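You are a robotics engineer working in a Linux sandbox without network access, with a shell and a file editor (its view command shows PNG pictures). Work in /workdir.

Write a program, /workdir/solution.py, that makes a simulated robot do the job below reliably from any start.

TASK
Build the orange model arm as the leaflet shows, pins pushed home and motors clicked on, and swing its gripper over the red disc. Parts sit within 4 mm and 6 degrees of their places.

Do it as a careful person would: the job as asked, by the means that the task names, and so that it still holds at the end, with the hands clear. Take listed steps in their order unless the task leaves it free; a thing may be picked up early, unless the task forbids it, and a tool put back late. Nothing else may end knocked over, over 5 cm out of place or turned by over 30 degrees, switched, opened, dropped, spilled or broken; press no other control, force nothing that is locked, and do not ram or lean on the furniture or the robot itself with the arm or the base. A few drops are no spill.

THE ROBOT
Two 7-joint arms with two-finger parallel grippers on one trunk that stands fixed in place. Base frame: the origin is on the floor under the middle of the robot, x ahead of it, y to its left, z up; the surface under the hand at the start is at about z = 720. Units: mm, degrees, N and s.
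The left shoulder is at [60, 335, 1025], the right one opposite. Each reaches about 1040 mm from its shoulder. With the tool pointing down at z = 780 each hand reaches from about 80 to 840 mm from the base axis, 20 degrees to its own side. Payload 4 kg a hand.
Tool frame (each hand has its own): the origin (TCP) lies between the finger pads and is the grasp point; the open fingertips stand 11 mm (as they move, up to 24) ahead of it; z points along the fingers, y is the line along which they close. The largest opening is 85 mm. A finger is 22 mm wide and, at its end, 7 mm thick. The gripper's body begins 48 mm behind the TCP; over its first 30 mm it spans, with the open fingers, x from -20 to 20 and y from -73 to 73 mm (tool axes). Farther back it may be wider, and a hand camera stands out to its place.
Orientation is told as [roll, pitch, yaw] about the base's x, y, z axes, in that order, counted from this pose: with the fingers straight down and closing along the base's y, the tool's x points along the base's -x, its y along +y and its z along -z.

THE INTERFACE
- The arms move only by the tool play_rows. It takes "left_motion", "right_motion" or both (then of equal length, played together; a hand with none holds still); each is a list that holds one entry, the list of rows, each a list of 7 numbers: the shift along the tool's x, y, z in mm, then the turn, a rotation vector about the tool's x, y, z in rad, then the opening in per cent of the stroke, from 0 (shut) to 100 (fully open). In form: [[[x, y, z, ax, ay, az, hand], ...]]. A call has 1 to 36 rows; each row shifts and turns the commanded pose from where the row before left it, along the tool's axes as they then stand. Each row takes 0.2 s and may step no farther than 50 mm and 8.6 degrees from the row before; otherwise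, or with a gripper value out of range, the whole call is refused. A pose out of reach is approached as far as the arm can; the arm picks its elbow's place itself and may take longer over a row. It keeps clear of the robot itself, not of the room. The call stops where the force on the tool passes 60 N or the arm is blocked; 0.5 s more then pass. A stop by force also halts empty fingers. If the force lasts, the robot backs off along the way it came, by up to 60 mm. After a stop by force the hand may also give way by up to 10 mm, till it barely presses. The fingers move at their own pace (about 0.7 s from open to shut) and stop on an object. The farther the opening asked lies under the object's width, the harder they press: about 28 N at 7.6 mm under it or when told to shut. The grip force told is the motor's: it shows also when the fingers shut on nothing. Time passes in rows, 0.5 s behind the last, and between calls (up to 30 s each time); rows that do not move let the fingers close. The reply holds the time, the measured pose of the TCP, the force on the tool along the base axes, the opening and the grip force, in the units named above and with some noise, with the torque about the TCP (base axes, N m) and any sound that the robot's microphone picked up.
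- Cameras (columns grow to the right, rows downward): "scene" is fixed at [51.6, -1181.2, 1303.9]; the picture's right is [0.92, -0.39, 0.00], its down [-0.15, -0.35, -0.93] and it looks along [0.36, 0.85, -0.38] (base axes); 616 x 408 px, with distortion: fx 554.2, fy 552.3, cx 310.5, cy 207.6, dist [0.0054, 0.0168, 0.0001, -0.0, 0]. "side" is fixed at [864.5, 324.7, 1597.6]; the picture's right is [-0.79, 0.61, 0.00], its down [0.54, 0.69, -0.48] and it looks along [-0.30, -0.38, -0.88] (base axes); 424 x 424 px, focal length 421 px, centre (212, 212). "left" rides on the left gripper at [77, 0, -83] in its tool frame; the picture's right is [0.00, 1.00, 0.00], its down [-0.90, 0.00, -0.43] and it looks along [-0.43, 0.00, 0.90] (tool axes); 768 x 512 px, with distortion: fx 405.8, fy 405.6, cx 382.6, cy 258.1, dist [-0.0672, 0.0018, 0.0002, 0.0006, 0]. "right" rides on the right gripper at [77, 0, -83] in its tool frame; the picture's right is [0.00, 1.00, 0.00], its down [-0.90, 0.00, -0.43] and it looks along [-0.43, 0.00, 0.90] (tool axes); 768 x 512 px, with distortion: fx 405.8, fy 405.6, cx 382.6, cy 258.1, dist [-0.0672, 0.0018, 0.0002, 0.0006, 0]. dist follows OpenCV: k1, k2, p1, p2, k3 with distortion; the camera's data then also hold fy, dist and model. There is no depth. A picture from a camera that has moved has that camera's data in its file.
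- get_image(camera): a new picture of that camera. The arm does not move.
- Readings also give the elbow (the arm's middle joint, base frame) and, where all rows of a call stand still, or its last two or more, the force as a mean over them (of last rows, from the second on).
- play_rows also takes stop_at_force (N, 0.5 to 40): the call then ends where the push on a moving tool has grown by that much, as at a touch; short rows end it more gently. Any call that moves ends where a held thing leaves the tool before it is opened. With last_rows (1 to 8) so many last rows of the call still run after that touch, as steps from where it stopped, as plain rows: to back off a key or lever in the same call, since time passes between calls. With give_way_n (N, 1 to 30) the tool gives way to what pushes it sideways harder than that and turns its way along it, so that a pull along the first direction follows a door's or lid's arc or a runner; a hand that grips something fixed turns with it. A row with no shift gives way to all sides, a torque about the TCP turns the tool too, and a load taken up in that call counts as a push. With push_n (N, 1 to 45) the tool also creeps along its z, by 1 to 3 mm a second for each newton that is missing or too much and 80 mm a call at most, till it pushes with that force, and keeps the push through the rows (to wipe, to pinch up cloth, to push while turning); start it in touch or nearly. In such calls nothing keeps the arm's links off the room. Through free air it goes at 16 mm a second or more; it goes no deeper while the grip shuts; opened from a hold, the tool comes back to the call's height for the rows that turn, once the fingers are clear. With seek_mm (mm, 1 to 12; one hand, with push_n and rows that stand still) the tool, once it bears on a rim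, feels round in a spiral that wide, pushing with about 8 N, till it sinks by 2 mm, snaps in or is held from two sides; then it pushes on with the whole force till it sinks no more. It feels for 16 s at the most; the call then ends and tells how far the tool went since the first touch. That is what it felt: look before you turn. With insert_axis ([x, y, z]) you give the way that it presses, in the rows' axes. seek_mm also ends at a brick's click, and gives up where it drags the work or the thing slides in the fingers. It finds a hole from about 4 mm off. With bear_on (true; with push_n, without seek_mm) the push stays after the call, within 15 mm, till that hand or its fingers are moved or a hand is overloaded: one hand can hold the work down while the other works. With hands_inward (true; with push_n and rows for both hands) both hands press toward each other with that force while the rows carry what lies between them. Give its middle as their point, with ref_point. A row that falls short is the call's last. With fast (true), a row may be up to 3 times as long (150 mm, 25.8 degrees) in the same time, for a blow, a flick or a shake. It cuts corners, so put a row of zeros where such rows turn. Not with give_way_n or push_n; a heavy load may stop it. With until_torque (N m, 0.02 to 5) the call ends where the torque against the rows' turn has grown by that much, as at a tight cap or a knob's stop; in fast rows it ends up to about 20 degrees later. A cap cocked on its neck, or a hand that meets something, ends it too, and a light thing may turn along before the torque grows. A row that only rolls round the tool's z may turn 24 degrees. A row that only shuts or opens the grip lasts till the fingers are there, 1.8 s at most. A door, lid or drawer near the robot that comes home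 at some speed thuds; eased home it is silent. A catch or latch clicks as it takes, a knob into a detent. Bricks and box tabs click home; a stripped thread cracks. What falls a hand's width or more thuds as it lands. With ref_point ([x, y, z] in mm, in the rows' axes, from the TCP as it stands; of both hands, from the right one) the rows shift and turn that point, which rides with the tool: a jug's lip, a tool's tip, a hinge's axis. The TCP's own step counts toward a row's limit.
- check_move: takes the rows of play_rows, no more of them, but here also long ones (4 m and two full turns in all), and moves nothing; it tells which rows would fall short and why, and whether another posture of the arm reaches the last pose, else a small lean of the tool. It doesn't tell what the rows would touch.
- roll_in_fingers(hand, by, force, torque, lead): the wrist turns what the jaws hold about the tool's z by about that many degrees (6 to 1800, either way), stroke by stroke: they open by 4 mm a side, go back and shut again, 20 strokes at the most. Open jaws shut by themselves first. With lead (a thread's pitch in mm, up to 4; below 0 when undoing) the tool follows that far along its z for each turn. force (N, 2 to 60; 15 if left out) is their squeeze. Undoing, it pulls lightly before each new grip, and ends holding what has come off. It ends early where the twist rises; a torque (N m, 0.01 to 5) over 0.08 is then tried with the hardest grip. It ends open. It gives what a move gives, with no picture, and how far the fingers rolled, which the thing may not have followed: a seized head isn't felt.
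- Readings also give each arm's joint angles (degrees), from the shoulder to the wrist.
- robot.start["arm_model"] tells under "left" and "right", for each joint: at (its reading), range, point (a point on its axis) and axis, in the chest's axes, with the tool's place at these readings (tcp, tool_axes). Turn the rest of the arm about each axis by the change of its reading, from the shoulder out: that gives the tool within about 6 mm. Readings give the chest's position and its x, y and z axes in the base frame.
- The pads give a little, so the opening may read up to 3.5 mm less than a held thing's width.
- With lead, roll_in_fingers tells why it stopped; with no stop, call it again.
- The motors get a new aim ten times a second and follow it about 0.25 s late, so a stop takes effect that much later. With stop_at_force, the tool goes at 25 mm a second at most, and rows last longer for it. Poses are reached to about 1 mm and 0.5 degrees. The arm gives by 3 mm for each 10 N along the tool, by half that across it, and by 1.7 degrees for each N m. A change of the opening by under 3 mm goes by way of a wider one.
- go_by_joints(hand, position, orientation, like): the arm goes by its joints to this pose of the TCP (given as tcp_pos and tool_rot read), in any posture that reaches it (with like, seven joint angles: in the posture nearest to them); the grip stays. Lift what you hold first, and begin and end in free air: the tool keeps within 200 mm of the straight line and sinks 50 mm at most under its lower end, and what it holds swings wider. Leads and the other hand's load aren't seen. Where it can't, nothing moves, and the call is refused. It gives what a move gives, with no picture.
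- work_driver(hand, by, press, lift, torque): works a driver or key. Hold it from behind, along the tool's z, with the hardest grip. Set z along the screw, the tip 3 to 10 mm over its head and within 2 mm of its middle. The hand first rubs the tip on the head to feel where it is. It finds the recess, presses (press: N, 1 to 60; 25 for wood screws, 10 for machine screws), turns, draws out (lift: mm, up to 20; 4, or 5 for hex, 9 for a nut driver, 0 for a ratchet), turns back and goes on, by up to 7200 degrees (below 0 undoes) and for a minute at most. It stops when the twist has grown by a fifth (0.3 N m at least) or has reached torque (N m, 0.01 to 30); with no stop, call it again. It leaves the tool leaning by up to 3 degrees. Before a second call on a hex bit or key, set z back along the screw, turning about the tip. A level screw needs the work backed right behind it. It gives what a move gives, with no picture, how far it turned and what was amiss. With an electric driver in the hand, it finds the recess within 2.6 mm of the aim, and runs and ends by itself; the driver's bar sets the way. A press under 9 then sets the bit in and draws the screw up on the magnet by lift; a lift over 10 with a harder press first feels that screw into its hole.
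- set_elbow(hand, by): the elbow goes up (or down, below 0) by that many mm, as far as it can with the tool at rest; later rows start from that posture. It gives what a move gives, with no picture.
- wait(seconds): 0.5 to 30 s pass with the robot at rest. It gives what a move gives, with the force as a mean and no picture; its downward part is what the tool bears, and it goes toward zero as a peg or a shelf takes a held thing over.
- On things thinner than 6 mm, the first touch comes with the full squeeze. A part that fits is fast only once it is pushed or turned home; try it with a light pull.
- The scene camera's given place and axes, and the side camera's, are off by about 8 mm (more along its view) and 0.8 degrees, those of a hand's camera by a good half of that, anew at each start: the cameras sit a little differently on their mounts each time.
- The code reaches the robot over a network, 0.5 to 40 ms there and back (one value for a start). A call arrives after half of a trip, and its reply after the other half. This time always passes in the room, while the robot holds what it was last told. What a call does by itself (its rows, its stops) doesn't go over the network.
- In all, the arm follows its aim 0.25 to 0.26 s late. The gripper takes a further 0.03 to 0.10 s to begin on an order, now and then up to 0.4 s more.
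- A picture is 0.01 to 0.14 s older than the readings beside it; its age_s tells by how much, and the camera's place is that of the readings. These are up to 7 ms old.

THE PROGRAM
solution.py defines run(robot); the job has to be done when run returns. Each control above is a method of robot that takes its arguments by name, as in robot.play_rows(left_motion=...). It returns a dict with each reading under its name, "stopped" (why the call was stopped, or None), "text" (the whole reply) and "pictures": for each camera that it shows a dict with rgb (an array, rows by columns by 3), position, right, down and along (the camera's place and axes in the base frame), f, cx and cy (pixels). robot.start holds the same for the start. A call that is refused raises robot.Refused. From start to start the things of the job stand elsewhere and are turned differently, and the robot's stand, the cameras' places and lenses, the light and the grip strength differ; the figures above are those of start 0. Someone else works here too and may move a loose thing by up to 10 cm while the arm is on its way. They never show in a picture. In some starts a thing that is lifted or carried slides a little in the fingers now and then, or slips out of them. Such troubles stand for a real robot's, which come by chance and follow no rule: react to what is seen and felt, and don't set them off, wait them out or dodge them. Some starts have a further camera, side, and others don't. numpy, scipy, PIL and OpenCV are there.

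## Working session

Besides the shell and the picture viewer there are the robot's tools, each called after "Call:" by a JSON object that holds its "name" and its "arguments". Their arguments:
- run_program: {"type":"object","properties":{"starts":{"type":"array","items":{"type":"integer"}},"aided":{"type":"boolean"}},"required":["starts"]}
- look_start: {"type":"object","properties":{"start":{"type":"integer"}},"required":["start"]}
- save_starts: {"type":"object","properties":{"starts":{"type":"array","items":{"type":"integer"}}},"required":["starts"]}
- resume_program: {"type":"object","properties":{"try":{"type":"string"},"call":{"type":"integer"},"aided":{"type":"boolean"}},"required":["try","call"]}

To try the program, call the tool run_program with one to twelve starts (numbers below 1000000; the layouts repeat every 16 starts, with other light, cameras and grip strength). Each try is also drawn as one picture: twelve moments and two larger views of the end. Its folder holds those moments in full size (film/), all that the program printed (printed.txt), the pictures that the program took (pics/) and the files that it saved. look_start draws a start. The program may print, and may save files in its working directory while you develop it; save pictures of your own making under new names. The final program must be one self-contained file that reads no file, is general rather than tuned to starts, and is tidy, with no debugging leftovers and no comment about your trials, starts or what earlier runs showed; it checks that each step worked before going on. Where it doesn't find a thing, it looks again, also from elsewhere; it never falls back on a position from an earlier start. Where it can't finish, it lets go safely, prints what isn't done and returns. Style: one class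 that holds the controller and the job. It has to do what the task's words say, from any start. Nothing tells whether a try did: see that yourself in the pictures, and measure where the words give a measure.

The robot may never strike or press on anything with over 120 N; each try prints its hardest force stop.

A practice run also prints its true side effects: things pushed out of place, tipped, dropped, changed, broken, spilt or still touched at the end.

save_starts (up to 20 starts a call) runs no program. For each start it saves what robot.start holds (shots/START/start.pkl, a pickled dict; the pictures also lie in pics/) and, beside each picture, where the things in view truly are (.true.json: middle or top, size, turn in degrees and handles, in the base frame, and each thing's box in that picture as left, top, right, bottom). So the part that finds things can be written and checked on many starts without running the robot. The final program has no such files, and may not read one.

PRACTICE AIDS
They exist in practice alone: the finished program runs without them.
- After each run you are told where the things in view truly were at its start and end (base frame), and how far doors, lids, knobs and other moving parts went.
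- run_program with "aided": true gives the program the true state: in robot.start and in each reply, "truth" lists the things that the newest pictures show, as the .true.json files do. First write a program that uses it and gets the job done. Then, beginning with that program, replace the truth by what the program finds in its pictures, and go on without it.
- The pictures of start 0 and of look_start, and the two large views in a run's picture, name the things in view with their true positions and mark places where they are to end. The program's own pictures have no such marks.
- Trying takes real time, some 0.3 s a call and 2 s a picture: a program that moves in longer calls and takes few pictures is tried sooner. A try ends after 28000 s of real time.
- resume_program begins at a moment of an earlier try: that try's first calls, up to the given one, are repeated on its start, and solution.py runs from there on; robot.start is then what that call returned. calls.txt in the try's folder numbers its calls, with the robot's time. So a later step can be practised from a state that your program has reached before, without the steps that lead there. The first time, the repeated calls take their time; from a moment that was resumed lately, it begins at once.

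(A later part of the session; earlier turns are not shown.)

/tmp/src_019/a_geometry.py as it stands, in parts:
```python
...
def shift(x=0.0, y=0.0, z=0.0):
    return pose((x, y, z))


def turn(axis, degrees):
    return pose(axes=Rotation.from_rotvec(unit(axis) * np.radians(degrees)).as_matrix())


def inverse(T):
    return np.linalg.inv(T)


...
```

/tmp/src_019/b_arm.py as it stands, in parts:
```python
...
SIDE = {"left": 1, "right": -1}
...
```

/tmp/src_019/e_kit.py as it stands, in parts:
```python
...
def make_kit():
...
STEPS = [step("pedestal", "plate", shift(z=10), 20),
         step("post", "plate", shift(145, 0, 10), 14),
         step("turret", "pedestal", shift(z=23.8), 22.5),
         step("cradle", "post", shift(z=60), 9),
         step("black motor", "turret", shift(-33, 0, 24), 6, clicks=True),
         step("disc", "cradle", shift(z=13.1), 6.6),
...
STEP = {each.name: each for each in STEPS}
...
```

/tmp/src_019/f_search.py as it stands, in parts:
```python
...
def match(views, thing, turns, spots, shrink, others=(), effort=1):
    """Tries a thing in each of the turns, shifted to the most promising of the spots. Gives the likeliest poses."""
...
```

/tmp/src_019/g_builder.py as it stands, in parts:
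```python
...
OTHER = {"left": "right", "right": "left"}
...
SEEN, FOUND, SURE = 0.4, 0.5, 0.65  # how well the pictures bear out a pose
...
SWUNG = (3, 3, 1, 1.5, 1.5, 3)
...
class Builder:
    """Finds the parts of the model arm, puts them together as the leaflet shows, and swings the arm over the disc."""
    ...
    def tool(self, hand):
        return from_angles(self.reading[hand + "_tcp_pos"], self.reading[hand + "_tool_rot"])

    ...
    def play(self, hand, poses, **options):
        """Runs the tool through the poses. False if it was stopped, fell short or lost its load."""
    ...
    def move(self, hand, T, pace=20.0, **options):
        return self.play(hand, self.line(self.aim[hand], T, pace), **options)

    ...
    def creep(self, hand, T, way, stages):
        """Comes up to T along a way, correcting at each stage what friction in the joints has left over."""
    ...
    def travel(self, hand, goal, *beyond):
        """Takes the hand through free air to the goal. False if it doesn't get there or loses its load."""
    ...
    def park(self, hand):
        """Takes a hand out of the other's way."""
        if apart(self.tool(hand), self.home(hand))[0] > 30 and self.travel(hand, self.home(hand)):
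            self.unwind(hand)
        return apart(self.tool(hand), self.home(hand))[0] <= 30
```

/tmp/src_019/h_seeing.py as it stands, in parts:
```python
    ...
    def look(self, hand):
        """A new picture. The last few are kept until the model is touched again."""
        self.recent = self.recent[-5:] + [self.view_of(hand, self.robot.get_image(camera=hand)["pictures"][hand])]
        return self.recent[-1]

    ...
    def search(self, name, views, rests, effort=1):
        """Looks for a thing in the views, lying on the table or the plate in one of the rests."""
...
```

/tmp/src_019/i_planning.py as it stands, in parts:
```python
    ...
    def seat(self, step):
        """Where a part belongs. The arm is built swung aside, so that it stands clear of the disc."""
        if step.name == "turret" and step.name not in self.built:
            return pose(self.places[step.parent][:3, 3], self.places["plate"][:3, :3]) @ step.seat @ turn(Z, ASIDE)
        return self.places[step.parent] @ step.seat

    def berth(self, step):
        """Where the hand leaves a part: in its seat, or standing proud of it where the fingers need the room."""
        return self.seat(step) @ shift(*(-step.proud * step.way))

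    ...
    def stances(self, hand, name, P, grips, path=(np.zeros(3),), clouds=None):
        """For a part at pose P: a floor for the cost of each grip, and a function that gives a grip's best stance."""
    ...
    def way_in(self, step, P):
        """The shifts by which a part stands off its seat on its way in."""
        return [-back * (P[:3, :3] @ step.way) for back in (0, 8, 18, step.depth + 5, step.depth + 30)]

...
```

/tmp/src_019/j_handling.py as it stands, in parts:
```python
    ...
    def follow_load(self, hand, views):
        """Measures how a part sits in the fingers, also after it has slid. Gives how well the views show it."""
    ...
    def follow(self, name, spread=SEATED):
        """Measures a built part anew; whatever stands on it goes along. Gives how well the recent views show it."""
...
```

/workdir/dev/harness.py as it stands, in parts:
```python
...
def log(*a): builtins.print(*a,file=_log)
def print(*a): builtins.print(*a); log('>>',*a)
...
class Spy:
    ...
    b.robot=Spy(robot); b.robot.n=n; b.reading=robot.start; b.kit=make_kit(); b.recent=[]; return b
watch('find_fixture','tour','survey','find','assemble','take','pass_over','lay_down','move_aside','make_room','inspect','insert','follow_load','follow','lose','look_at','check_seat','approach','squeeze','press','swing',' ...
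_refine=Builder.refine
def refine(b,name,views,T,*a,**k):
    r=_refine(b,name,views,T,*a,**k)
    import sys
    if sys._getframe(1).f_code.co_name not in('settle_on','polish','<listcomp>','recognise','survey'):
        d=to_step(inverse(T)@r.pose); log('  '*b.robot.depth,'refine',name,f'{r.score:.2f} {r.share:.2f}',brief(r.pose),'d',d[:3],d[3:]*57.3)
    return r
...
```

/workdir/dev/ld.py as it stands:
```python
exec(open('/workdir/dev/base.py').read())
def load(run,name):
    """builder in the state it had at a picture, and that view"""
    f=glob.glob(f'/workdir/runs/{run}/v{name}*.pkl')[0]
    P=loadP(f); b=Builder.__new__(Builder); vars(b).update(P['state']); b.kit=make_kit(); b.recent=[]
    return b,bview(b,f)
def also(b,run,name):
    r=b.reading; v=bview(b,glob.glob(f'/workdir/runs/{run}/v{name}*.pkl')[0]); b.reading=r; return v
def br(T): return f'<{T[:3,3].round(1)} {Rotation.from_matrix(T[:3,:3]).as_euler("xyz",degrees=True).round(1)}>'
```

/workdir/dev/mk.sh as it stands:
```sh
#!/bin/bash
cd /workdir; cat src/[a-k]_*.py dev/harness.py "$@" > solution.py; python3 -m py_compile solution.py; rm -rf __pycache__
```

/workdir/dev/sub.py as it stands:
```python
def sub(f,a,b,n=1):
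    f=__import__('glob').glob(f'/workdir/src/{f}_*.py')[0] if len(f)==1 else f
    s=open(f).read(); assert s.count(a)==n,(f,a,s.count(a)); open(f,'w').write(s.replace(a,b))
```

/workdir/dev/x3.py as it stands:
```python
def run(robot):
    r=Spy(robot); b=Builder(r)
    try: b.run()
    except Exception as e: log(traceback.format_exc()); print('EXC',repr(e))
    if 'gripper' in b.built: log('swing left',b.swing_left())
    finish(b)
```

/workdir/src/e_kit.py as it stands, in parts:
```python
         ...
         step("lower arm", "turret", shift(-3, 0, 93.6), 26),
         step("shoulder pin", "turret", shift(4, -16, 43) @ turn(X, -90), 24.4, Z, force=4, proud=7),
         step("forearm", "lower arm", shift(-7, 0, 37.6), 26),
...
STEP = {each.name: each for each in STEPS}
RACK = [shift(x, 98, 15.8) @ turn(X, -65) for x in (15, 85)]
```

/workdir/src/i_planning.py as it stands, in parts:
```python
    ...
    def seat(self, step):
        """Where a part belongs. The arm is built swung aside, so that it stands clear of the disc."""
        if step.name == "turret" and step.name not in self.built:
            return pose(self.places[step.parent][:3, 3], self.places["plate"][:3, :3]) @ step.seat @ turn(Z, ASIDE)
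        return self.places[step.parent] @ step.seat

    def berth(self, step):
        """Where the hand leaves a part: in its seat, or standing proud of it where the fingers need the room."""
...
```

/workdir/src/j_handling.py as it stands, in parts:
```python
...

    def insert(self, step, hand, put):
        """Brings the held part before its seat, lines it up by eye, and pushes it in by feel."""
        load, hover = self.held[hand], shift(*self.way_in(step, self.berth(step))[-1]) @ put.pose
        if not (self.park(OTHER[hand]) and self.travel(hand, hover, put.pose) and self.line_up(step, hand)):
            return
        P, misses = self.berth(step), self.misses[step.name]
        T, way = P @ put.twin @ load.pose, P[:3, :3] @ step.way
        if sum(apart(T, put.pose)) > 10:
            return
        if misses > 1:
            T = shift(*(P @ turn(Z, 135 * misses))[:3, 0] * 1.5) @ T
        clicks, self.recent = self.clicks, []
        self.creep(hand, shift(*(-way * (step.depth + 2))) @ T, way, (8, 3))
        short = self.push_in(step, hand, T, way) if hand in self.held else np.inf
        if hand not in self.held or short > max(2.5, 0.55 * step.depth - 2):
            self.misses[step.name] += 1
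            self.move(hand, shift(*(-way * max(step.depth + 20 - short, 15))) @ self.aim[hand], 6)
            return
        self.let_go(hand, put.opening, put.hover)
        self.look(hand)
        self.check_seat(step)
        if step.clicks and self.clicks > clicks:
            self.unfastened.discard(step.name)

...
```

```bash
cd /workdir; grep -n "^assemble" runs/019_start20/log.txt | tail -6; awk '/^assemble\( elbow pin/{f=1} f' runs/019_start20/log.txt | cut -c1-330 | head -75
```

```text
497:assemble( forearm ) @281
516:assemble( forearm ) @293
537:assemble( forearm ) @300
590:assemble( blue motor ) @331
638:assemble( elbow pin ) @357
720:assemble( elbow pin ) @392
assemble( elbow pin ) @357
  plan( elbow pin <[560.9  29.4 896.4] [ -89.8   -1.6 -115.5]> ) = {hand=left pick={grip={pose=<[ 19.5   0.  -10.5] [  0. -90.   0.]> width=22 cost=0.50 spares=[20 13 7] square=<[ 19.5   0.  -10.5] [  0. -90.   0.]>} pose=<[641.  145.1 750.7] [179.1 -23.5   0. ]> opening=35 hover=70.00 cost=3.40 twin=<[0. 0. 0.] [  0.   0. -90.]
  take( left elbow pin {grip={pose=<[ 19.5   0.  -10.5] [  0. -90.   0.]> width=22 cost=0.50 spares=[20 13 7] square=<[ 19.5   0.  -10.5] [  0. -90.   0.]>} pose=<[641.  145.1 750.7] [179.1 -23.5   0. ]> opening=35 hover=70.00 cost=3.40 twin=<[0. 0. 0.] [  0.   0. -90.]>} ) @357
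     #359 583s/4.4 r 16  [444.8, -517.4, 1109.4] [-0.1, 0.1, -69.7] F [-0.3, 0.1, 0.5] w 44.6 0.0 J [ -4  17  32  77  -9  89 145]
     #360 584s/1.2 l 2  [439.8, 522.4, 1107.9] [-0.2, -0.1, 70.0] F [-0.29, 0.05, -0.1] w 35.5 0.0 J [-69  31 -76  76  30  95 109]
     #362 588s/4.5 l 17  [615.8, 144.1, 815.3] [0.8, 23.7, -179.7] F [-0.1, -0.8, -0.8] w 35.5 0.0 J [ 22  40  -1 101  30  18 -50]
     pic v363l
     refine elbow pin 0.89 1.00 <[658.4 144.8 737. ] [-66.5  -0.8 -90.9]> d [ 0. -0. -0.] [-0.   0.6 -0.3]
     #364 591s/3.0 l 5 {'stop_at_force': 6} [630.2, 147.0, 770.7] [0.7, 23.6, 179.2] F [-1.1, -0.5, 0.3] w 35.5 0.0 J [ 22  46   1 100  32  14 -50]
     #365 592s/1.3 l 2 {'stop_at_force': 6} [638.7, 146.5, 756.3] [1.0, 23.2, 179.5] F [0.5, -0.3, -0.1] w 35.5 0.1 J [ 21  49   0  98  31  13 -50]
     #366 593s/1.3 l 1 {'stop_at_force': 6} [640.6, 145.3, 751.2] [1.0, 23.3, 179.5] F [0.3, 0.0, -0.3] w 35.5 0.0 J [ 21  49   0  97  31  13 -50]
     #367 594s/1.8 l 2  [640.5, 145.3, 751.4] [0.5, 23.5, 179.3] F [-0.37, 0.26, 0.29] w 21.9 26.1 J [ 22  49   1  97  31  13 -50]
     #368 595s/2.0 l 3  [641.9, 144.5, 775.1] [0.6, 23.4, 179.3] F [0.2, 0.7, 1.0] w 21.9 25.9 J [ 21  47  -1  97  31  16 -48]
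  =take True cpu 0.4
  insert( elbow pin left {grip={name=elbow pin pose=<[ 19.5   0.  -10.5] [  0. -90.   0.]> width=22 cost=0.00 spares=[20 13 7] square=<[ 19.5   0.  -10.5] [  0. -90.   0.]>} pose=<[551.6  34.4 915.8] [178.4  -0.2 -25.5]> opening=42 hover=70.00 cost=2.12 twin=<[0. 0. 0.] [  0.   0. -90.]>} ) @368
     #370 600s/8.3 l 19  [502.5, 57.9, 916.0] [1.8, 0.3, 154.6] F [-0.6, -0.5, -0.2] w 21.9 25.6 J [ 13  38 -30  82  18  64 -20]
    line_up( elbow pin left ) @370
       pic v371l
      follow_load( left [v371l] ) @371
         refine elbow pin 0.91 0.93 <[511.7  52.8 895.6] [ 89.3 -88.   65.7]> d [-0.9  0.  -0.1] [ 0.4 -0.3 -0.2]
      =follow_load 0.91 cpu 0.1
      follow( forearm ) @371
         refine forearm 0.71 0.84 <[581.5  19.1 883. ] [   0.4   -1.7 -115.5]> d [ 0.   0.1 -0.2] [ 0.2 -0.1 -0. ]
      =follow 0.71 cpu 0.2
    =line_up True cpu 0.3
     #372 602s/2.9 l 2 {'stop_at_force': 6} [522.2, 49.6, 915.6] [1.2, 0.6, 154.1] F [0.4, -0.7, -0.8] w 21.9 25.5 J [ 14  40 -29  78  19  66 -19]
     #373 602s/1.3 l 1 {'stop_at_force': 6} [522.8, 47.4, 916.1] [1.7, 0.8, 154.1] F [0.4, 0.2, -0.4] w 21.9 25.8 J [ 14  41 -29  78  19  66 -19]
     #374 603s/1.4 l 1 {'stop_at_force': 6} [528.4, 44.6, 916.2] [1.7, 0.7, 154.1] F [0.1, 0.0, 0.4] w 21.9 25.6 J [ 14  41 -29  76  19  66 -19]
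     #375 604s/1.5 l 1 {'stop_at_force': 6} [527.7, 46.3, 917.4] [1.2, 0.2, 154.1] F [-0.2, 0.0, 0.1] w 21.9 25.9 J [ 15  41 -29  76  19  67 -19]
     #376 605s/1.4 l 1 {'stop_at_force': 6} [527.9, 45.7, 915.6] [1.7, 0.8, 154.1] F [0.3, 0.3, -0.9] w 21.9 26.2 J [ 14  41 -29  76  19  66 -19]
    push_in( elbow pin left <[551.6  34.5 916.4] [178.5  -0.7 -25.9]> [ 0.9 -0.4  0. ] ) @376
       #377 607s/5.8 l 7 {'stop_at_force': 4} [546.2, 35.9, 916.1] [1.6, 0.8, 154.1] F [-1.6, 1.4, 0.6] w 21.9 26.6 stopped in row 7 (left hand): the force on the tool changed by as much as was asked; the commanded pose now lies on the row's line, as far along as the tool got J [ 16  44 -28  71  19  69 -18]
       #378 608s/2.3 l 2  [546.1, 35.8, 916.2] [1.6, 0.8, 154.1] F [-1.27, 1.05, -0.32] w 21.9 26.4 J [ 16  44 -28  71  19  69 -18]
       #379 608s/2.0 l 1  [545.0, 38.0, 915.1] [1.6, 0.8, 154.1] F [-0.4, 0.6, -1.0] w 21.9 25.8 J [ 16  43 -28  72  19  68 -18]
       #380 610s/3.2 l 4 {'stop_at_force': 4} [547.5, 37.0, 915.8] [1.6, 0.8, 154.1] F [-1.2, 0.9, 1.1] w 21.9 25.8 stopped in row 4 (left hand): the force on the tool changed by as much as was asked; the commanded pose now lies on the row's line, as far along as the tool got J [ 16  44 -28  71  19  69 -18]
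       #381 614s/9.5 l 3 {'push_n': 8, 'seek_mm': 4, 'insert_axis': [1.0, -0.01, 0.01]} [554.4, 34.2, 917.8] [1.7, -0.7, 153.8] F [-5.53, 2.59, 1.65] w 21.9 25.8 the left tool went since the first touch: [5.3, -2.1, 1.7] stopped in row 3 (left hand): it sank and bears again, or is held from two sides; the commanded pose is now t
    =push_in -2.66 cpu 0.0
     #382 616s/2.6 l 2  [554.3, 33.9, 917.6] [1.7, -0.6, 153.8] F [-0.53, 0.34, 0.09] w 41.4 0.0 heard: thud J [ 16  46 -28  67  19  72 -17]
     #383 617s/1.2 l 3  [556.8, 32.7, 943.1] [1.7, -0.6, 153.8] F [0.2, 0.6, 0.8] w 41.4 0.0 heard: thud J [ 17  45 -28  64  18  76 -16]
     #384 618s/1.2 l 3  [558.0, 34.5, 988.0] [1.7, -0.6, 153.8] F [-0.4, -0.7, -0.3] w 41.4 0.0 J [ 17  43 -28  58  17  83 -15]
     pic v385l
    check_seat( elbow pin ) @385
      follow( forearm ) @385
         refine forearm 0.20 0.89 <[581.4  19.6 882.9] [   0.9   -2.1 -115.6]> d [-0.4 -0.3 -0. ] [ 0.5 -0.4 -0.1]
         refine forearm 0.81 0.91 <[580.4  20.2 883.3] [   0.2   -1.8 -119.1]> d [0.7 2.  0.3] [-0.2 -0.2 -0.6]
         refine forearm 0.28 0.92 <[582.9  18.4 883. ] [   0.1   -1.8 -124. ]> d [-0.2 -0.2  0.1] [-0.2 -0.1  0.5]
      =follow 0.81 cpu 0.8
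       refine elbow pin 0.00 0.24 <[560.7  31.9 896.5] [ -89.8   -1.8 -119.3]> d [-0.2 -0.  -0. ] [-0.   0.2  0. ]
       refine elbow pin 0.00 0.40 <[555.5  34.9 896.4] [ -89.8   -1.8 -119.3]> d [-0.3  0.   0. ] [0.  0.2 0. ]
       refine elbow pin 0.00 0.58 <[549.9  37.1 896.5] [ -89.8   -1.8 -118.7]> d [0.5 0.  0. ] [-0.  -0.4  0. ]
       refine elbow pin 0.00 0.72 <[544.8  40.9 896.5] [ -89.9   -1.8 -119.4]> d [-0.3 -0.1 -0.2] [-0.1  0.3  0. ]
       refine elbow pin 0.00 0.79 <[539.6  43.5 896.4] [ -89.8   -1.8 -119.1]> d [-0.1 -0.  -0. ] [ 0. -0. -0.]
      look_at( [573.1  24.8 896.5] 240 [v385l] ) @385
         #387 623s/4.2 l 15  [556.3, 75.8, 1020.7] [16.9, -5.5, -117.0] F [0.4, 0.7, -0.2] w 41.4 0.0 J [ 16  24 -12  84  -1  56 -89]
         #388 625s/1.5 l 2  [556.4, 75.8, 1020.6] [16.9, -5.5, -117.0] F [-0.12, 0.11, 0.0] w 85.3 0.1 J [ 16  24 -12  84  -1  56 -89]
         pic v389l
      =look_at [v389l] cpu 1.3
      follow( forearm ) @389
         refine forearm 0.81 1.29 <[580.7  20.3 884.1] [  -0.    -1.6 -119.1]> d [-0.2  0.2  0.8] [-0.2  0.3 -0.1]
      =follow 0.81 cpu 0.2
       refine elbow pin 0.06 0.80 <[561.   31.3 898.3] [ -90.5   -1.6 -119.4]> d [ 0.4 -0.9  0.3] [-0.4  0.3  0. ]
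       refine elbow pin 0.01 0.94 <[555.3  35.7 897.3] [ -89.9   -1.5 -119.7]> d [-0.7  0.1 -0.8] [0.1 0.6 0. ]
       refine elbow pin 0.00 1.05 <[550.8  37.1 897.5] [ -90.1   -1.6 -119.1]> d [ 0.2 -0.1  0.6] [-0.1 -0.1  0. ]
       refine elbow pin 0.00 1.20 <[545.1  41.9 897.2] [ -89.9   -1.6 -120.1]> d [-1.2  0.1 -0.7] [ 0.1  1.  -0. ]
       refine elbow pin 0.01 1.28 <[539.2  44.  897.3] [ -90.    -1.6 -119. ]> d [-0.1  0.1 -0.9] [ 0.  -0.2 -0. ]
      look_at( [573.4  24.8 897.4] 240 [v385l v389l] ) @389
         #391 634s/9.7 l 36  [526.7, 23.9, 1024.3] [-0.2, -9.8, 0.1] F [0.4, 1.0, 0.9] w 85.3 0.1 J [  7  42 -62  71  45  82 116]
         pic v392l
      =look_at [v392l] cpu 1.3
      follow( forearm ) @392
         refine forearm 0.81 1.58 <[581.   20.4 884.7] [   0.2   -1.4 -119.1]> d [-0.2  0.1  0.6] [0.2 0.2 0. ]
      =follow 0.81 cpu 0.3
       refine elbow pin 0.05 1.13 <[561.1  31.1 898.6] [ -90.2   -1.4 -119. ]> d [ 0.6 -0.7  0.4] [-0.4 -0.2 -0. ]
       refine elbow pin 0.01 1.26 <[555.6  34.5 897.9] [ -89.7   -1.4 -119.5]> d [ 0.4 -0.  -0.1] [ 0.1  0.4 -0. ]
       refine elbow pin 0.01 1.38 <[551.5  38.1 897.8] [ -89.8   -1.4 -119.3]> d [-0.8  0.1  0.6] [-0.   0.2 -0. ]
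```

```bash
cd /workdir; cat > dev/pins.py <<'E'
import re,glob,sys
for f in sorted(glob.glob('runs/01[69]_start*/log.txt')+glob.glob('runs/02*_start*/log.txt')) if len(sys.argv)<3 else sorted(glob.glob(f'runs/{sys.argv[2]}_start*/log.txt')):
    L=open(f).read().split('\n')
    for i,l in enumerate(L):
        if re.match(r'\s*push_in\( '+sys.argv[1],l):
            m=re.search(r'<\[([^\]]+)\] \[[^\]]+\]> \[([^\]]+)\]',l); import numpy as np
            T=np.array(m[1].split(),float); w=np.array(m[2].split(),float); w/=np.linalg.norm(w); out=[]
            for k in range(i+1,i+20):
                if '=push_in' in L[k]: break
                m=re.search(r"#\d+ \S+ [lr] \d+ (\{.*?\})? ?(\[[-\d., ]+\]) (\[[-\d., ]+\]) F (\[[-\d., ]+\])",L[k])
                if m and m[1]: out.append(f"{'seek' if 'seek' in m[1] else ''}{(T-eval(m[2]))@w:.1f}/{-np.array(eval(m[4]))@w:.1f}N{'!' if 'stopped' in L[k] else ''}")
            nxt=[re.sub(r'<.*','',x.strip())[7:] for x in L[k:k+14] if 'refine '+sys.argv[1] in x][:1]
            par=[re.search(r'<.*>',x)[0] for x in L[max(0,i-14):i] if 'refine' in x and sys.argv[1] not in x][-1:]
            print(f[5:-8],l.split()[3 if ' ' in sys.argv[1] else 2][0],*out,nxt,par)
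E
python3 dev/pins.py "elbow pin"; python3 dev/pins.py "shoulder pin"
```

```text
016_start0 r -1.4/-0.0N ['elbow pin 0.29 0.17 '] ['<[580.8  21.9 885. ] [   0.1   -1.  -114.8]>']
016_start1 r -0.9/-0.8N ['elbow pin 0.77 0.53 '] ['<[681.6 -29.1 884.3] [  -0.1   -1.1 -117.1]>']
016_start11 l -0.2/0.8N ['elbow pin 0.43 0.28 '] ['<[631.2  20.1 884.4] [  -0.3   -0.1 -113.6]>']
016_start13 r -0.7/-0.2N ['elbow pin 0.50 0.76 '] ['<[631.   21.9 883.7] [   0.4   -2.  -115.9]>']
016_start14 r 0.9/-0.3N ['elbow pin 0.83 0.78 '] ['<[631.   71.5 884.5] [   0.2   -1.5 -115.2]>']
016_start5 r -0.6/-0.1N ['elbow pin 0.79 0.76 '] ['<[629.9  21.6 884.3] [   0.1   -1.2 -120.6]>']
016_start9 r -0.0/1.4N ['elbow pin 0.56 0.80 '] ['<[582.   21.2 885.3] [  -0.2   -1.6 -114. ]>']
019_start17 r 0.2/-0.6N ['elbow pin 0.59 0.81 '] ['<[680.4 -28.3 885.1] [  -0.1   -1.4 -115.7]>']
019_start18 r -0.8/-0.5N ['elbow pin 0.35 0.32 '] ['<[582.8 -82.4 883.1] [   0.    -2.1 -111.5]>']
019_start19 l 11.1/0.6N! 0.3/-0.2N ['elbow pin 0.50 0.30 '] ['<[580.5 119.7 884.7] [   0.6   -0.5 -113.5]>']
019_start20 l 5.5/2.0N! 4.8/1.5N! seek-2.7/6.1N! ['elbow pin 0.00 0.24 '] ['<[581.5  19.1 883. ] [   0.4   -1.7 -115.5]>']
019_start22 l -0.7/-0.0N ['elbow pin 0.39 0.28 '] ['<[632.1  70.9 883.5] [   0.5   -1.  -112.7]>']
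019_start23 l -1.1/-0.4N ['elbow pin 0.45 0.26 '] ['<[581.3  20.1 884.7] [   0.2   -0.2 -115.8]>']
019_start24 l 0.9/-0.2N ['elbow pin 0.27 0.79 '] ['<[580.8 -29.5 883.5] [   0.2   -1.9 -113.5]>']
019_start25 l 16.2/0.1N! -1.1/-0.2N ['elbow pin 0.62 0.79 '] ['<[580.5  19.9 883.1] [   0.3   -1.9 -113.3]>']
019_start26 r 14.1/1.0N! 0.7/1.4N ['elbow pin 0.73 0.80 '] ['<[581.1 -80.7 884.2] [  -0.3   -0.8 -117.1]>']
019_start28 l -0.9/0.1N ['elbow pin 0.20 0.18 '] ['<[631.3  19.4 884.7] [  -0.2   -0.8 -116.5]>']
016_start0 l -0.4/-0.3N ['shoulder pin 0.71 0.70 '] ['<[576.2  10.9 754.1] [  -0.3   -0.1 -115.3]>']
016_start1 r 0.6/-0.2N ['shoulder pin 0.81 0.78 '] ['<[676.2 -39.7 754. ] [  -0.     0.1 -118. ]>']
016_start10 l 0.0/-0.1N ['shoulder pin 0.79 0.72 '] ['<[576.4 -89.4 754.1] [  -0.     0.4 -113.5]>']
016_start11 l -0.5/0.7N ['shoulder pin 0.75 0.71 '] ['<[626.5  10.3 754.4] [  -0.    -0.5 -112.7]>']
016_start13 l -0.6/0.1N ['shoulder pin 0.67 0.69 '] ['<[626.4  10.8 754.6] [   0.1   -0.5 -114.9]>']
016_start14 l 0.1/0.0N ['shoulder pin 0.55 0.80 '] ['<[625.7  60.6 754.4] [  -0.2   -0.2 -113.9]>']
016_start5 l -0.4/0.4N ['shoulder pin 0.80 0.72 '] ['<[625.7   9.9 754.2] [   0.    -0.5 -117.6]>']
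016_start9 l -0.6/0.1N ['shoulder pin 0.74 0.70 '] ['<[576.2  10.6 754. ] [  -0.1   -0.1 -115.6]>']
019_start17 r -0.6/-0.1N ['shoulder pin 0.78 0.75 '] ['<[675.8 -39.1 754. ] [  -0.4    0.  -115.1]>']
019_start18 r -0.3/-0.2N ['shoulder pin 0.83 0.78 '] ['<[576.5 -90.3 754.4] [  -0.1    0.4 -115.1]>']
019_start19 l -0.1/-0.1N ['shoulder pin 0.78 0.72 '] ['<[575.3 109.4 754.2] [  -0.4   -0.2 -114.5]>']
019_start20 l 1.2/0.5N ['shoulder pin 0.74 0.72 '] ['<[576.1  10.3 753.8] [  -0.1    0.1 -115.5]>']
019_start22 l -0.5/0.9N ['shoulder pin 0.72 0.78 '] ['<[626.2  59.8 753.8] [  -0.1    0.2 -113.8]>']
019_start23 l 2.1/0.3N ['shoulder pin 0.30 0.78 '] ['<[576.4  10.3 754. ] [  -0.2   -0.5 -114.5]>']
019_start24 l -0.1/-0.2N ['shoulder pin 0.74 0.70 '] ['<[575.9 -39.4 753.9] [  -0.3   -0.1 -114.6]>']
019_start25 l 0.4/1.3N ['shoulder pin 0.61 0.72 '] ['<[576.4  10.1 754.6] [   0.1    0.  -111.5]>']
019_start26 l 0.8/-0.2N ['shoulder pin 0.69 0.70 '] ['<[576.5 -89.1 753.9] [  -0.2   -0.1 -116.9]>']
019_start28 l -0.1/-0.3N ['shoulder pin 0.72 0.77 '] ['<[626.4   9.7 754. ] [  -0.3   -0.1 -114.9]>']
```

```bash
cd /workdir; cat > dev/t42.py <<'E'
exec(open('dev/ld.py').read())
rows={}
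for d in sorted(glob.glob('runs/01[69]_start*')):
    f=sorted(glob.glob(d+'/s[0-9]*.pkl'),key=lambda f:int(f.split('/s')[-1][:-4]))[-1]
    st,n=pickle.load(open(f,'rb'))
    if len(st['built'])<13: continue
    P=st['places']
    for s in STEPS:
        own=inverse(P[s.parent]@s.seat)@P[s.name]
        rel=(inverse(P[s.parent])@P[s.name])[:3,3]-s.seat[:3,3]
        rows.setdefault(s.name,[]).append(np.r_[rel,P[s.name][2,3]-st['table'],st['table']])
    rows.setdefault('pin in lower',[]).append(np.r_[(inverse(P['lower arm'])@P['elbow pin'])[:3,3],0,0])
    rows.setdefault('fore pitch',[]).append(np.r_[Rotation.from_matrix(P['forearm'][:3,:3]).as_euler('xyz',degrees=True),0,0])
for k,v in rows.items(): print(k,np.median(v,0),np.std(v,0))
E
python3 dev/t42.py
```

```text
pedestal [ -0.15   0.39   0.22  10.23 719.98] [0.24 0.28 0.3  0.3  0.31]
post [  0.07   0.29  -0.1    9.9  719.98] [0.31 0.21 0.3  0.3  0.31]
turret [  0.28   0.27  -0.14  33.92 719.98] [0.12 0.15 0.19 0.29 0.31]
cradle [ -0.1    0.32   0.43  70.36 719.98] [0.22 0.29 0.52 0.58 0.31]
black motor [  1.28   0.24  -0.15  57.89 719.98] [0.21 0.24 0.2  0.26 0.31]
disc [ -0.06   0.06   0.36  83.73 719.98] [0.5  0.49 0.46 0.61 0.31]
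lower arm [ -0.09   0.25  -0.18 127.4  719.98] [0.25 0.53 0.23 0.38 0.31]
shoulder pin [  0.09  -0.47  -1.06  75.8  719.98] [0.6  0.26 0.22 0.24 0.31]
forearm [ -0.31   0.11  -0.39 164.68 719.98] [0.34 0.29 0.35 0.2  0.31]
blue motor [ -0.05   0.34   0.6  201.31 719.98] [0.33 0.19 0.09 0.19 0.31]
elbow pin [ -0.43  -0.64  -0.96 176.9  719.98] [0.62 0.19 0.16 0.23 0.31]
conduit [ -0.47  -0.04   0.16 190.6  719.98] [0.38 0.35 0.39 0.46 0.31]
gripper [ -0.85  -0.18   0.84 128.85 719.98] [0.29 0.52 0.3  0.26 0.31]
pin in lower [ -6.9  -16.37  49.51   0.     0.  ] [0.77 0.35 0.4  0.   0.  ]
fore pitch [  0.45  -0.09 -90.08   0.     0.  ] [0.25 0.12 0.39 0.   0.  ]
```

```bash
cd /workdir; cat > /tmp/e1.py <<'E'
exec(open('dev/sub.py').read())
sub('e','24.4, Z, force=4, proud=7)','24.4, Z, force=3, proud=7)',2)
sub('e','''RACK = [shift(x, 98, 15.8) @ turn(X, -65) for x in (15, 85)]
''','''RACK = [shift(x, 98, 15.8) @ turn(X, -65) for x in (15, 85)]


def level(name):
    """How high above the table a part sits in the finished model."""
    return 0.0 if name == "plate" else STEP[name].seat[2, 3] + level(STEP[name].parent)
''')
sub('i','''        return self.places[step.parent] @ step.seat

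''','''        T = self.places[step.parent] @ step.seat
        return shift(z=self.table + level(step.name) - T[2, 3]) @ T if step.proud else T

''')
sub('j','''    def insert(self, step, hand, put):''','''    def tipped(self, name, hand, way):
        """Whether a built part has leant away from the hand's load instead of taking it in."""
        views, T = [self.look(hand)], self.places[name]
        found = max((self.refine(name, views, shift(*(far * way)) @ T, (3, 3, 1, 4, 4, 4), (8, 5, 3, 2, 2))
                     for far in (0, 7, 14)), key=lambda each: each.score)
        self.recent = []
        return found.score > SEEN and (found.pose - T)[:3, 3] @ way > 6

    def insert(self, step, hand, put):''')
sub('j','''        if hand not in self.held or short > max(2.5, 0.55 * step.depth - 2):
''','''        slack = 4 if step.proud else max(2.5, 0.55 * step.depth - 2)
        if hand not in self.held or short > slack or step.proud and self.tipped(step.parent, hand, way):
''')
E
python3 /tmp/e1.py; sed -i "s/'line_up','push_in')/'line_up','push_in','tipped')/" dev/harness.py
cat > dev/x5.py <<'E'
def run(robot):
    P=pickle.load(open('/workdir/runs/019_start20/v371l.pkl','rb'))
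    b=Builder.__new__(Builder); vars(b).update(P['state']); b.robot=Spy(robot); b.reading=robot.start; b.kit=make_kit(); b.recent=[]
    b.aim={h:b.tool(h) for h in SIDE}
    step=STEP['elbow pin']; hand='left'; b.look(hand); b.follow_load(hand,b.recent); b.follow('forearm',SWUNG)
    P=b.berth(step); put=b.stances(hand,step.name,P,[b.held[hand]],b.way_in(step,P))[1](0)
    for dz in (-2.5,-1.5,2.5,1.5,0):
        b.recent=[]; b.look(hand); b.follow_load(hand,b.recent); b.follow('forearm')
        P=b.berth(step); T=shift(z=dz)@P@put.twin@b.held[hand].pose; way=P[:3,:3]@step.way
        b.creep(hand, shift(*(-way * (step.depth + 2))) @ T, way, (8, 3))
        b.move(hand,T,4,stop_at_force=3); s=(T[:3,3]-b.tool(hand)[:3,3])@way; b.play(hand,[b.aim[hand]]*3)
        t=b.tipped('forearm',hand,way); print(dz,round(s,1),round(np.array(b.reading['left_mean force'])@way,1),t)
        if s>3:
            b.move(hand,T,4,stop_at_force=7); s=(T[:3,3]-b.tool(hand)[:3,3])@way; b.play(hand,[b.aim[hand]]*3)
            t=b.tipped('forearm',hand,way); print('  on',round(s,1),round(np.array(b.reading['left_mean force'])@way,1),t)
        b.move(hand,shift(*(-way*54))@T,6)
E
bash dev/mk.sh dev/x5.py
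```

```text
(no output)
```

Call:
{"name": "resume_program", "arguments": {"try": "019_start20", "call": 370}}

```text
start 20: the program crashed; ended at 624 s after 8 calls; force stops 1, the hardest at 60 N; side effects: none; picture: runs/020_start20/film.png
truly, at the start (base frame, mm): disc post middle [707.0, -39.0, 754.0], turned -15.0 degrees; disc cradle middle [463.0, -346.0, 730.0], turned -86.0 degrees; model disc middle [425.0, -214.0, 729.0], turned 166.0 degrees; arm pedestal middle [389.0, 210.0, 743.0], turned -95.0 degrees; arm turret middle [489.0, 151.0, 748.0], turned -12.0 degrees; lower arm middle [490.0, -34.0, 734.0], turned 3.0 degrees; joint pin middle [666.0, 215.0, 740.0], turned -90.0 degrees; forearm middle [692.0, -196.0, 742.0], turned -117.0 degrees; joint pin middle [665.0, 145.0, 739.0], turned -90.0 degrees; model gripper middle [712.0, 52.0, 760.0], turned -11.0 degrees; cable conduit middle [403.0, -62.0, 743.0], turned 49.0 degrees; model motor middle [427.0, 27.0, 735.0], turned 79.0 degrees; model motor middle [556.0, -232.0, 735.0], turned -30.0 degrees
truly, at the end (base frame, mm): disc post middle [576.0, -135.0, 764.0], turned 44.0 degrees; disc cradle middle [577.0, -135.0, 800.0], turned 13.0 degrees; model disc middle [577.0, -135.0, 813.0], turned -138.0 degrees; arm pedestal middle [576.0, 10.0, 753.0], turned -60.0 degrees; arm turret middle [580.0, 17.0, 782.0], turned -116.0 degrees; lower arm middle [718.0, 167.0, 746.0], turned -77.0 degrees; joint pin middle [883.0, 411.0, 731.0], turned -174.0 degrees; forearm middle [607.0, -81.0, 756.0], turned -156.0 degrees; joint pin middle [664.0, 145.0, 738.0], turned -89.0 degrees; model gripper middle [754.0, -71.0, 732.0], turned -23.0 degrees;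 cable conduit middle [403.0, -62.0, 743.0], turned 49.0 degrees; model motor middle [590.0, 38.0, 793.0], turned 61.0 degrees; model motor middle [556.0, -232.0, 735.0], turned -30.0 degrees; model arm leaflet middle [902.0, -20.0, 853.0], turned -90.0 degrees
The elbow pin slipped out of the fingers.
-2.5 1.9 -0.3 False
Traceback (most recent call last):
  File "solution.py", line 2105, in run
    b.recent=[]; b.look(hand); b.follow_load(hand,b.recent); b.follow('forearm')
                               ~~~~~~~~~~~~~^^^^^^^^^^^^^^^
  File "solution.py", line 2072, in g
    try: out=f(b,*a,**k)
             ~^^^^^^^^^^
  File "solution.py", line 1610, in follow_load
    load = self.held[hand]
           ~~~~~~~~~^^^^^^
KeyError: 'left'
```

```bash
cd /workdir; cat > dev/x5.py <<'E'
_ins=Builder.insert
def insert(b,step,hand,put):
    if step.name=='elbow pin' and not getattr(b,'did',0) and b.park(OTHER[hand]) and b.travel(hand,shift(*b.way_in(step,b.berth(step))[-1])@put.pose,put.pose):
      b.did=1
      for dz in (-2.5,-1.5,2.5,1.5,0):
        b.recent=[]; b.look(hand); b.follow_load(hand,b.recent); b.follow('forearm')
        P=b.berth(step); T=shift(z=dz)@P@put.twin@b.held[hand].pose; way=P[:3,:3]@step.way
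        b.creep(hand, shift(*(-way * (step.depth + 2))) @ T, way, (8, 3))
        b.move(hand,T,4,stop_at_force=3); s=(T[:3,3]-b.tool(hand)[:3,3])@way; b.play(hand,[b.aim[hand]]*3)
        t=b.tipped('forearm',hand,way); print(dz,round(s,1),round(np.array(b.reading[hand+'_mean force'])@way,1),t)
        if s>3:
            b.move(hand,T,4,stop_at_force=7); s=(T[:3,3]-b.tool(hand)[:3,3])@way; b.play(hand,[b.aim[hand]]*3)
            t=b.tipped('forearm',hand,way); print('  on',round(s,1),round(np.array(b.reading[hand+'_mean force'])@way,1),t)
        b.move(hand,shift(*(-way*54))@T,6)
    return _ins(b,step,hand,put)
Builder.insert=insert
E
cat dev/x3.py >> dev/x5.py; bash dev/mk.sh dev/x5.py
```

```text
(no output)
```

Call:
{"name": "run_program", "arguments": {"starts": [20,26]}}

```text
start 20: the program ran to its end; ended at 847 s after 559 calls; force stops 0; side effects: none; picture: runs/021_start20/film.png
truly, at the start (base frame, mm): disc post middle [707.0, -39.0, 754.0], turned -15.0 degrees; disc cradle middle [463.0, -346.0, 730.0], turned -86.0 degrees; model disc middle [425.0, -214.0, 729.0], turned 166.0 degrees; arm pedestal middle [389.0, 210.0, 743.0], turned -95.0 degrees; arm turret middle [489.0, 151.0, 748.0], turned -12.0 degrees; lower arm middle [490.0, -34.0, 734.0], turned 3.0 degrees; joint pin middle [666.0, 215.0, 740.0], turned -90.0 degrees; forearm middle [692.0, -196.0, 742.0], turned -117.0 degrees; joint pin middle [665.0, 145.0, 739.0], turned -90.0 degrees; model gripper middle [712.0, 52.0, 760.0], turned -11.0 degrees; cable conduit middle [403.0, -62.0, 743.0], turned 49.0 degrees; model motor middle [427.0, 27.0, 735.0], turned 79.0 degrees; model motor middle [556.0, -232.0, 735.0], turned -30.0 degrees
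truly, at the end (base frame, mm): disc post middle [576.0, -135.0, 764.0], turned 45.0 degrees; disc cradle middle [577.0, -135.0, 800.0], turned 3.0 degrees; model disc middle [577.0, -135.0, 813.0], turned 151.0 degrees; arm pedestal middle [576.0, 10.0, 753.0], turned -77.0 degrees; arm turret middle [577.0, 18.0, 782.0], turned -93.0 degrees; lower arm middle [577.0, 13.0, 847.0], turned 88.0 degrees; joint pin middle [566.0, 6.0, 796.0], turned -95.0 degrees; forearm middle [577.0, -38.0, 907.0], turned -90.0 degrees; joint pin middle [568.0, 20.0, 897.0], turned -89.0 degrees; model gripper middle [577.0, -136.0, 889.0], turned -90.0 degrees; cable conduit middle [577.0, -59.0, 934.0], turned 91.0 degrees; model motor middle [579.0, 42.0, 793.0], turned 135.0 degrees; model motor middle [577.0, 19.0, 936.0], turned 34.0 degrees; green lead middle [443.0, -555.0, 723.0]; green plug middle [550.0, -518.0, 728.0], turned -90.0 degrees; green plug middle [550.0, -592.0, 728.0], turned -90.0 degrees
The turret slipped out of the fingers.
-2.5 22.9 -0.5 False
  on 2.7 -2.8 False
-1.5 7.5 0.2 False
  on 1.4 -0.3 False
2.5 -1.1 -0.6 False
1.5 -0.9 0.1 False
0 -0.1 -1.0 False
The arm is built, and its gripper hangs over the disc.
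built 13 real 1341 robot 1231

start 26: the program ran to its end; ended at 718 s after 357 calls; force stops 0; side effects: none; picture: runs/021_start26/film.png
truly, at the start (base frame, mm): disc post middle [692.0, -42.0, 754.0], turned -68.0 degrees; disc cradle middle [504.0, -540.0, 730.0], turned -30.0 degrees; model disc middle [502.0, -433.0, 729.0], turned 33.0 degrees; arm pedestal middle [433.0, 106.0, 743.0], turned 86.0 degrees; arm turret middle [714.0, 188.0, 748.0], turned -167.0 degrees; lower arm middle [398.0, -29.0, 734.0], turned -36.0 degrees; joint pin middle [666.0, 115.0, 740.0], turned -90.0 degrees; forearm middle [681.0, -325.0, 742.0], turned 70.0 degrees; joint pin middle [665.0, 45.0, 739.0], turned -90.0 degrees; model gripper middle [737.0, -111.0, 760.0], turned -165.0 degrees; cable conduit middle [411.0, -206.0, 743.0], turned 128.0 degrees; model motor middle [494.0, -194.0, 735.0], turned 84.0 degrees; model motor middle [397.0, -442.0, 735.0], turned 137.0 degrees
truly, at the end (base frame, mm): disc post middle [576.0, -235.0, 764.0], turned 106.0 degrees; disc cradle middle [577.0, -235.0, 800.0], turned 160.0 degrees; model disc middle [577.0, -236.0, 813.0], turned -32.0 degrees; arm pedestal middle [576.0, -90.0, 753.0], turned 104.0 degrees; arm turret middle [579.0, -82.0, 782.0], turned -116.0 degrees; lower arm middle [577.0, -86.0, 847.0], turned -116.0 degrees; joint pin middle [563.0, -87.0, 796.0], turned -118.0 degrees; forearm middle [576.0, -130.0, 790.0], turned 175.0 degrees; joint pin middle [665.0, 45.0, 739.0], turned -90.0 degrees; model gripper middle [737.0, -111.0, 760.0], turned -165.0 degrees; cable conduit middle [411.0, -206.0, 743.0], turned 128.0 degrees; model motor middle [589.0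, -60.0, 793.0], turned 141.0 degrees; model motor middle [397.0, -442.0, 735.0], turned 137.0 degrees; planet gear middle [556.0, 560.0, 736.0], turned -90.0 degrees; sun gear middle [556.0, 650.0, 753.0], turned -90.0 degrees; green lead middle [443.0, -655.0, 723.0]
The forearm slipped out of the fingers.
Stopped: the forearm was not found.
Not done: the forearm; the blue motor; the elbow pin; the conduit; the gripper; the swing over the disc.
built 8 real 1105 robot 899
```

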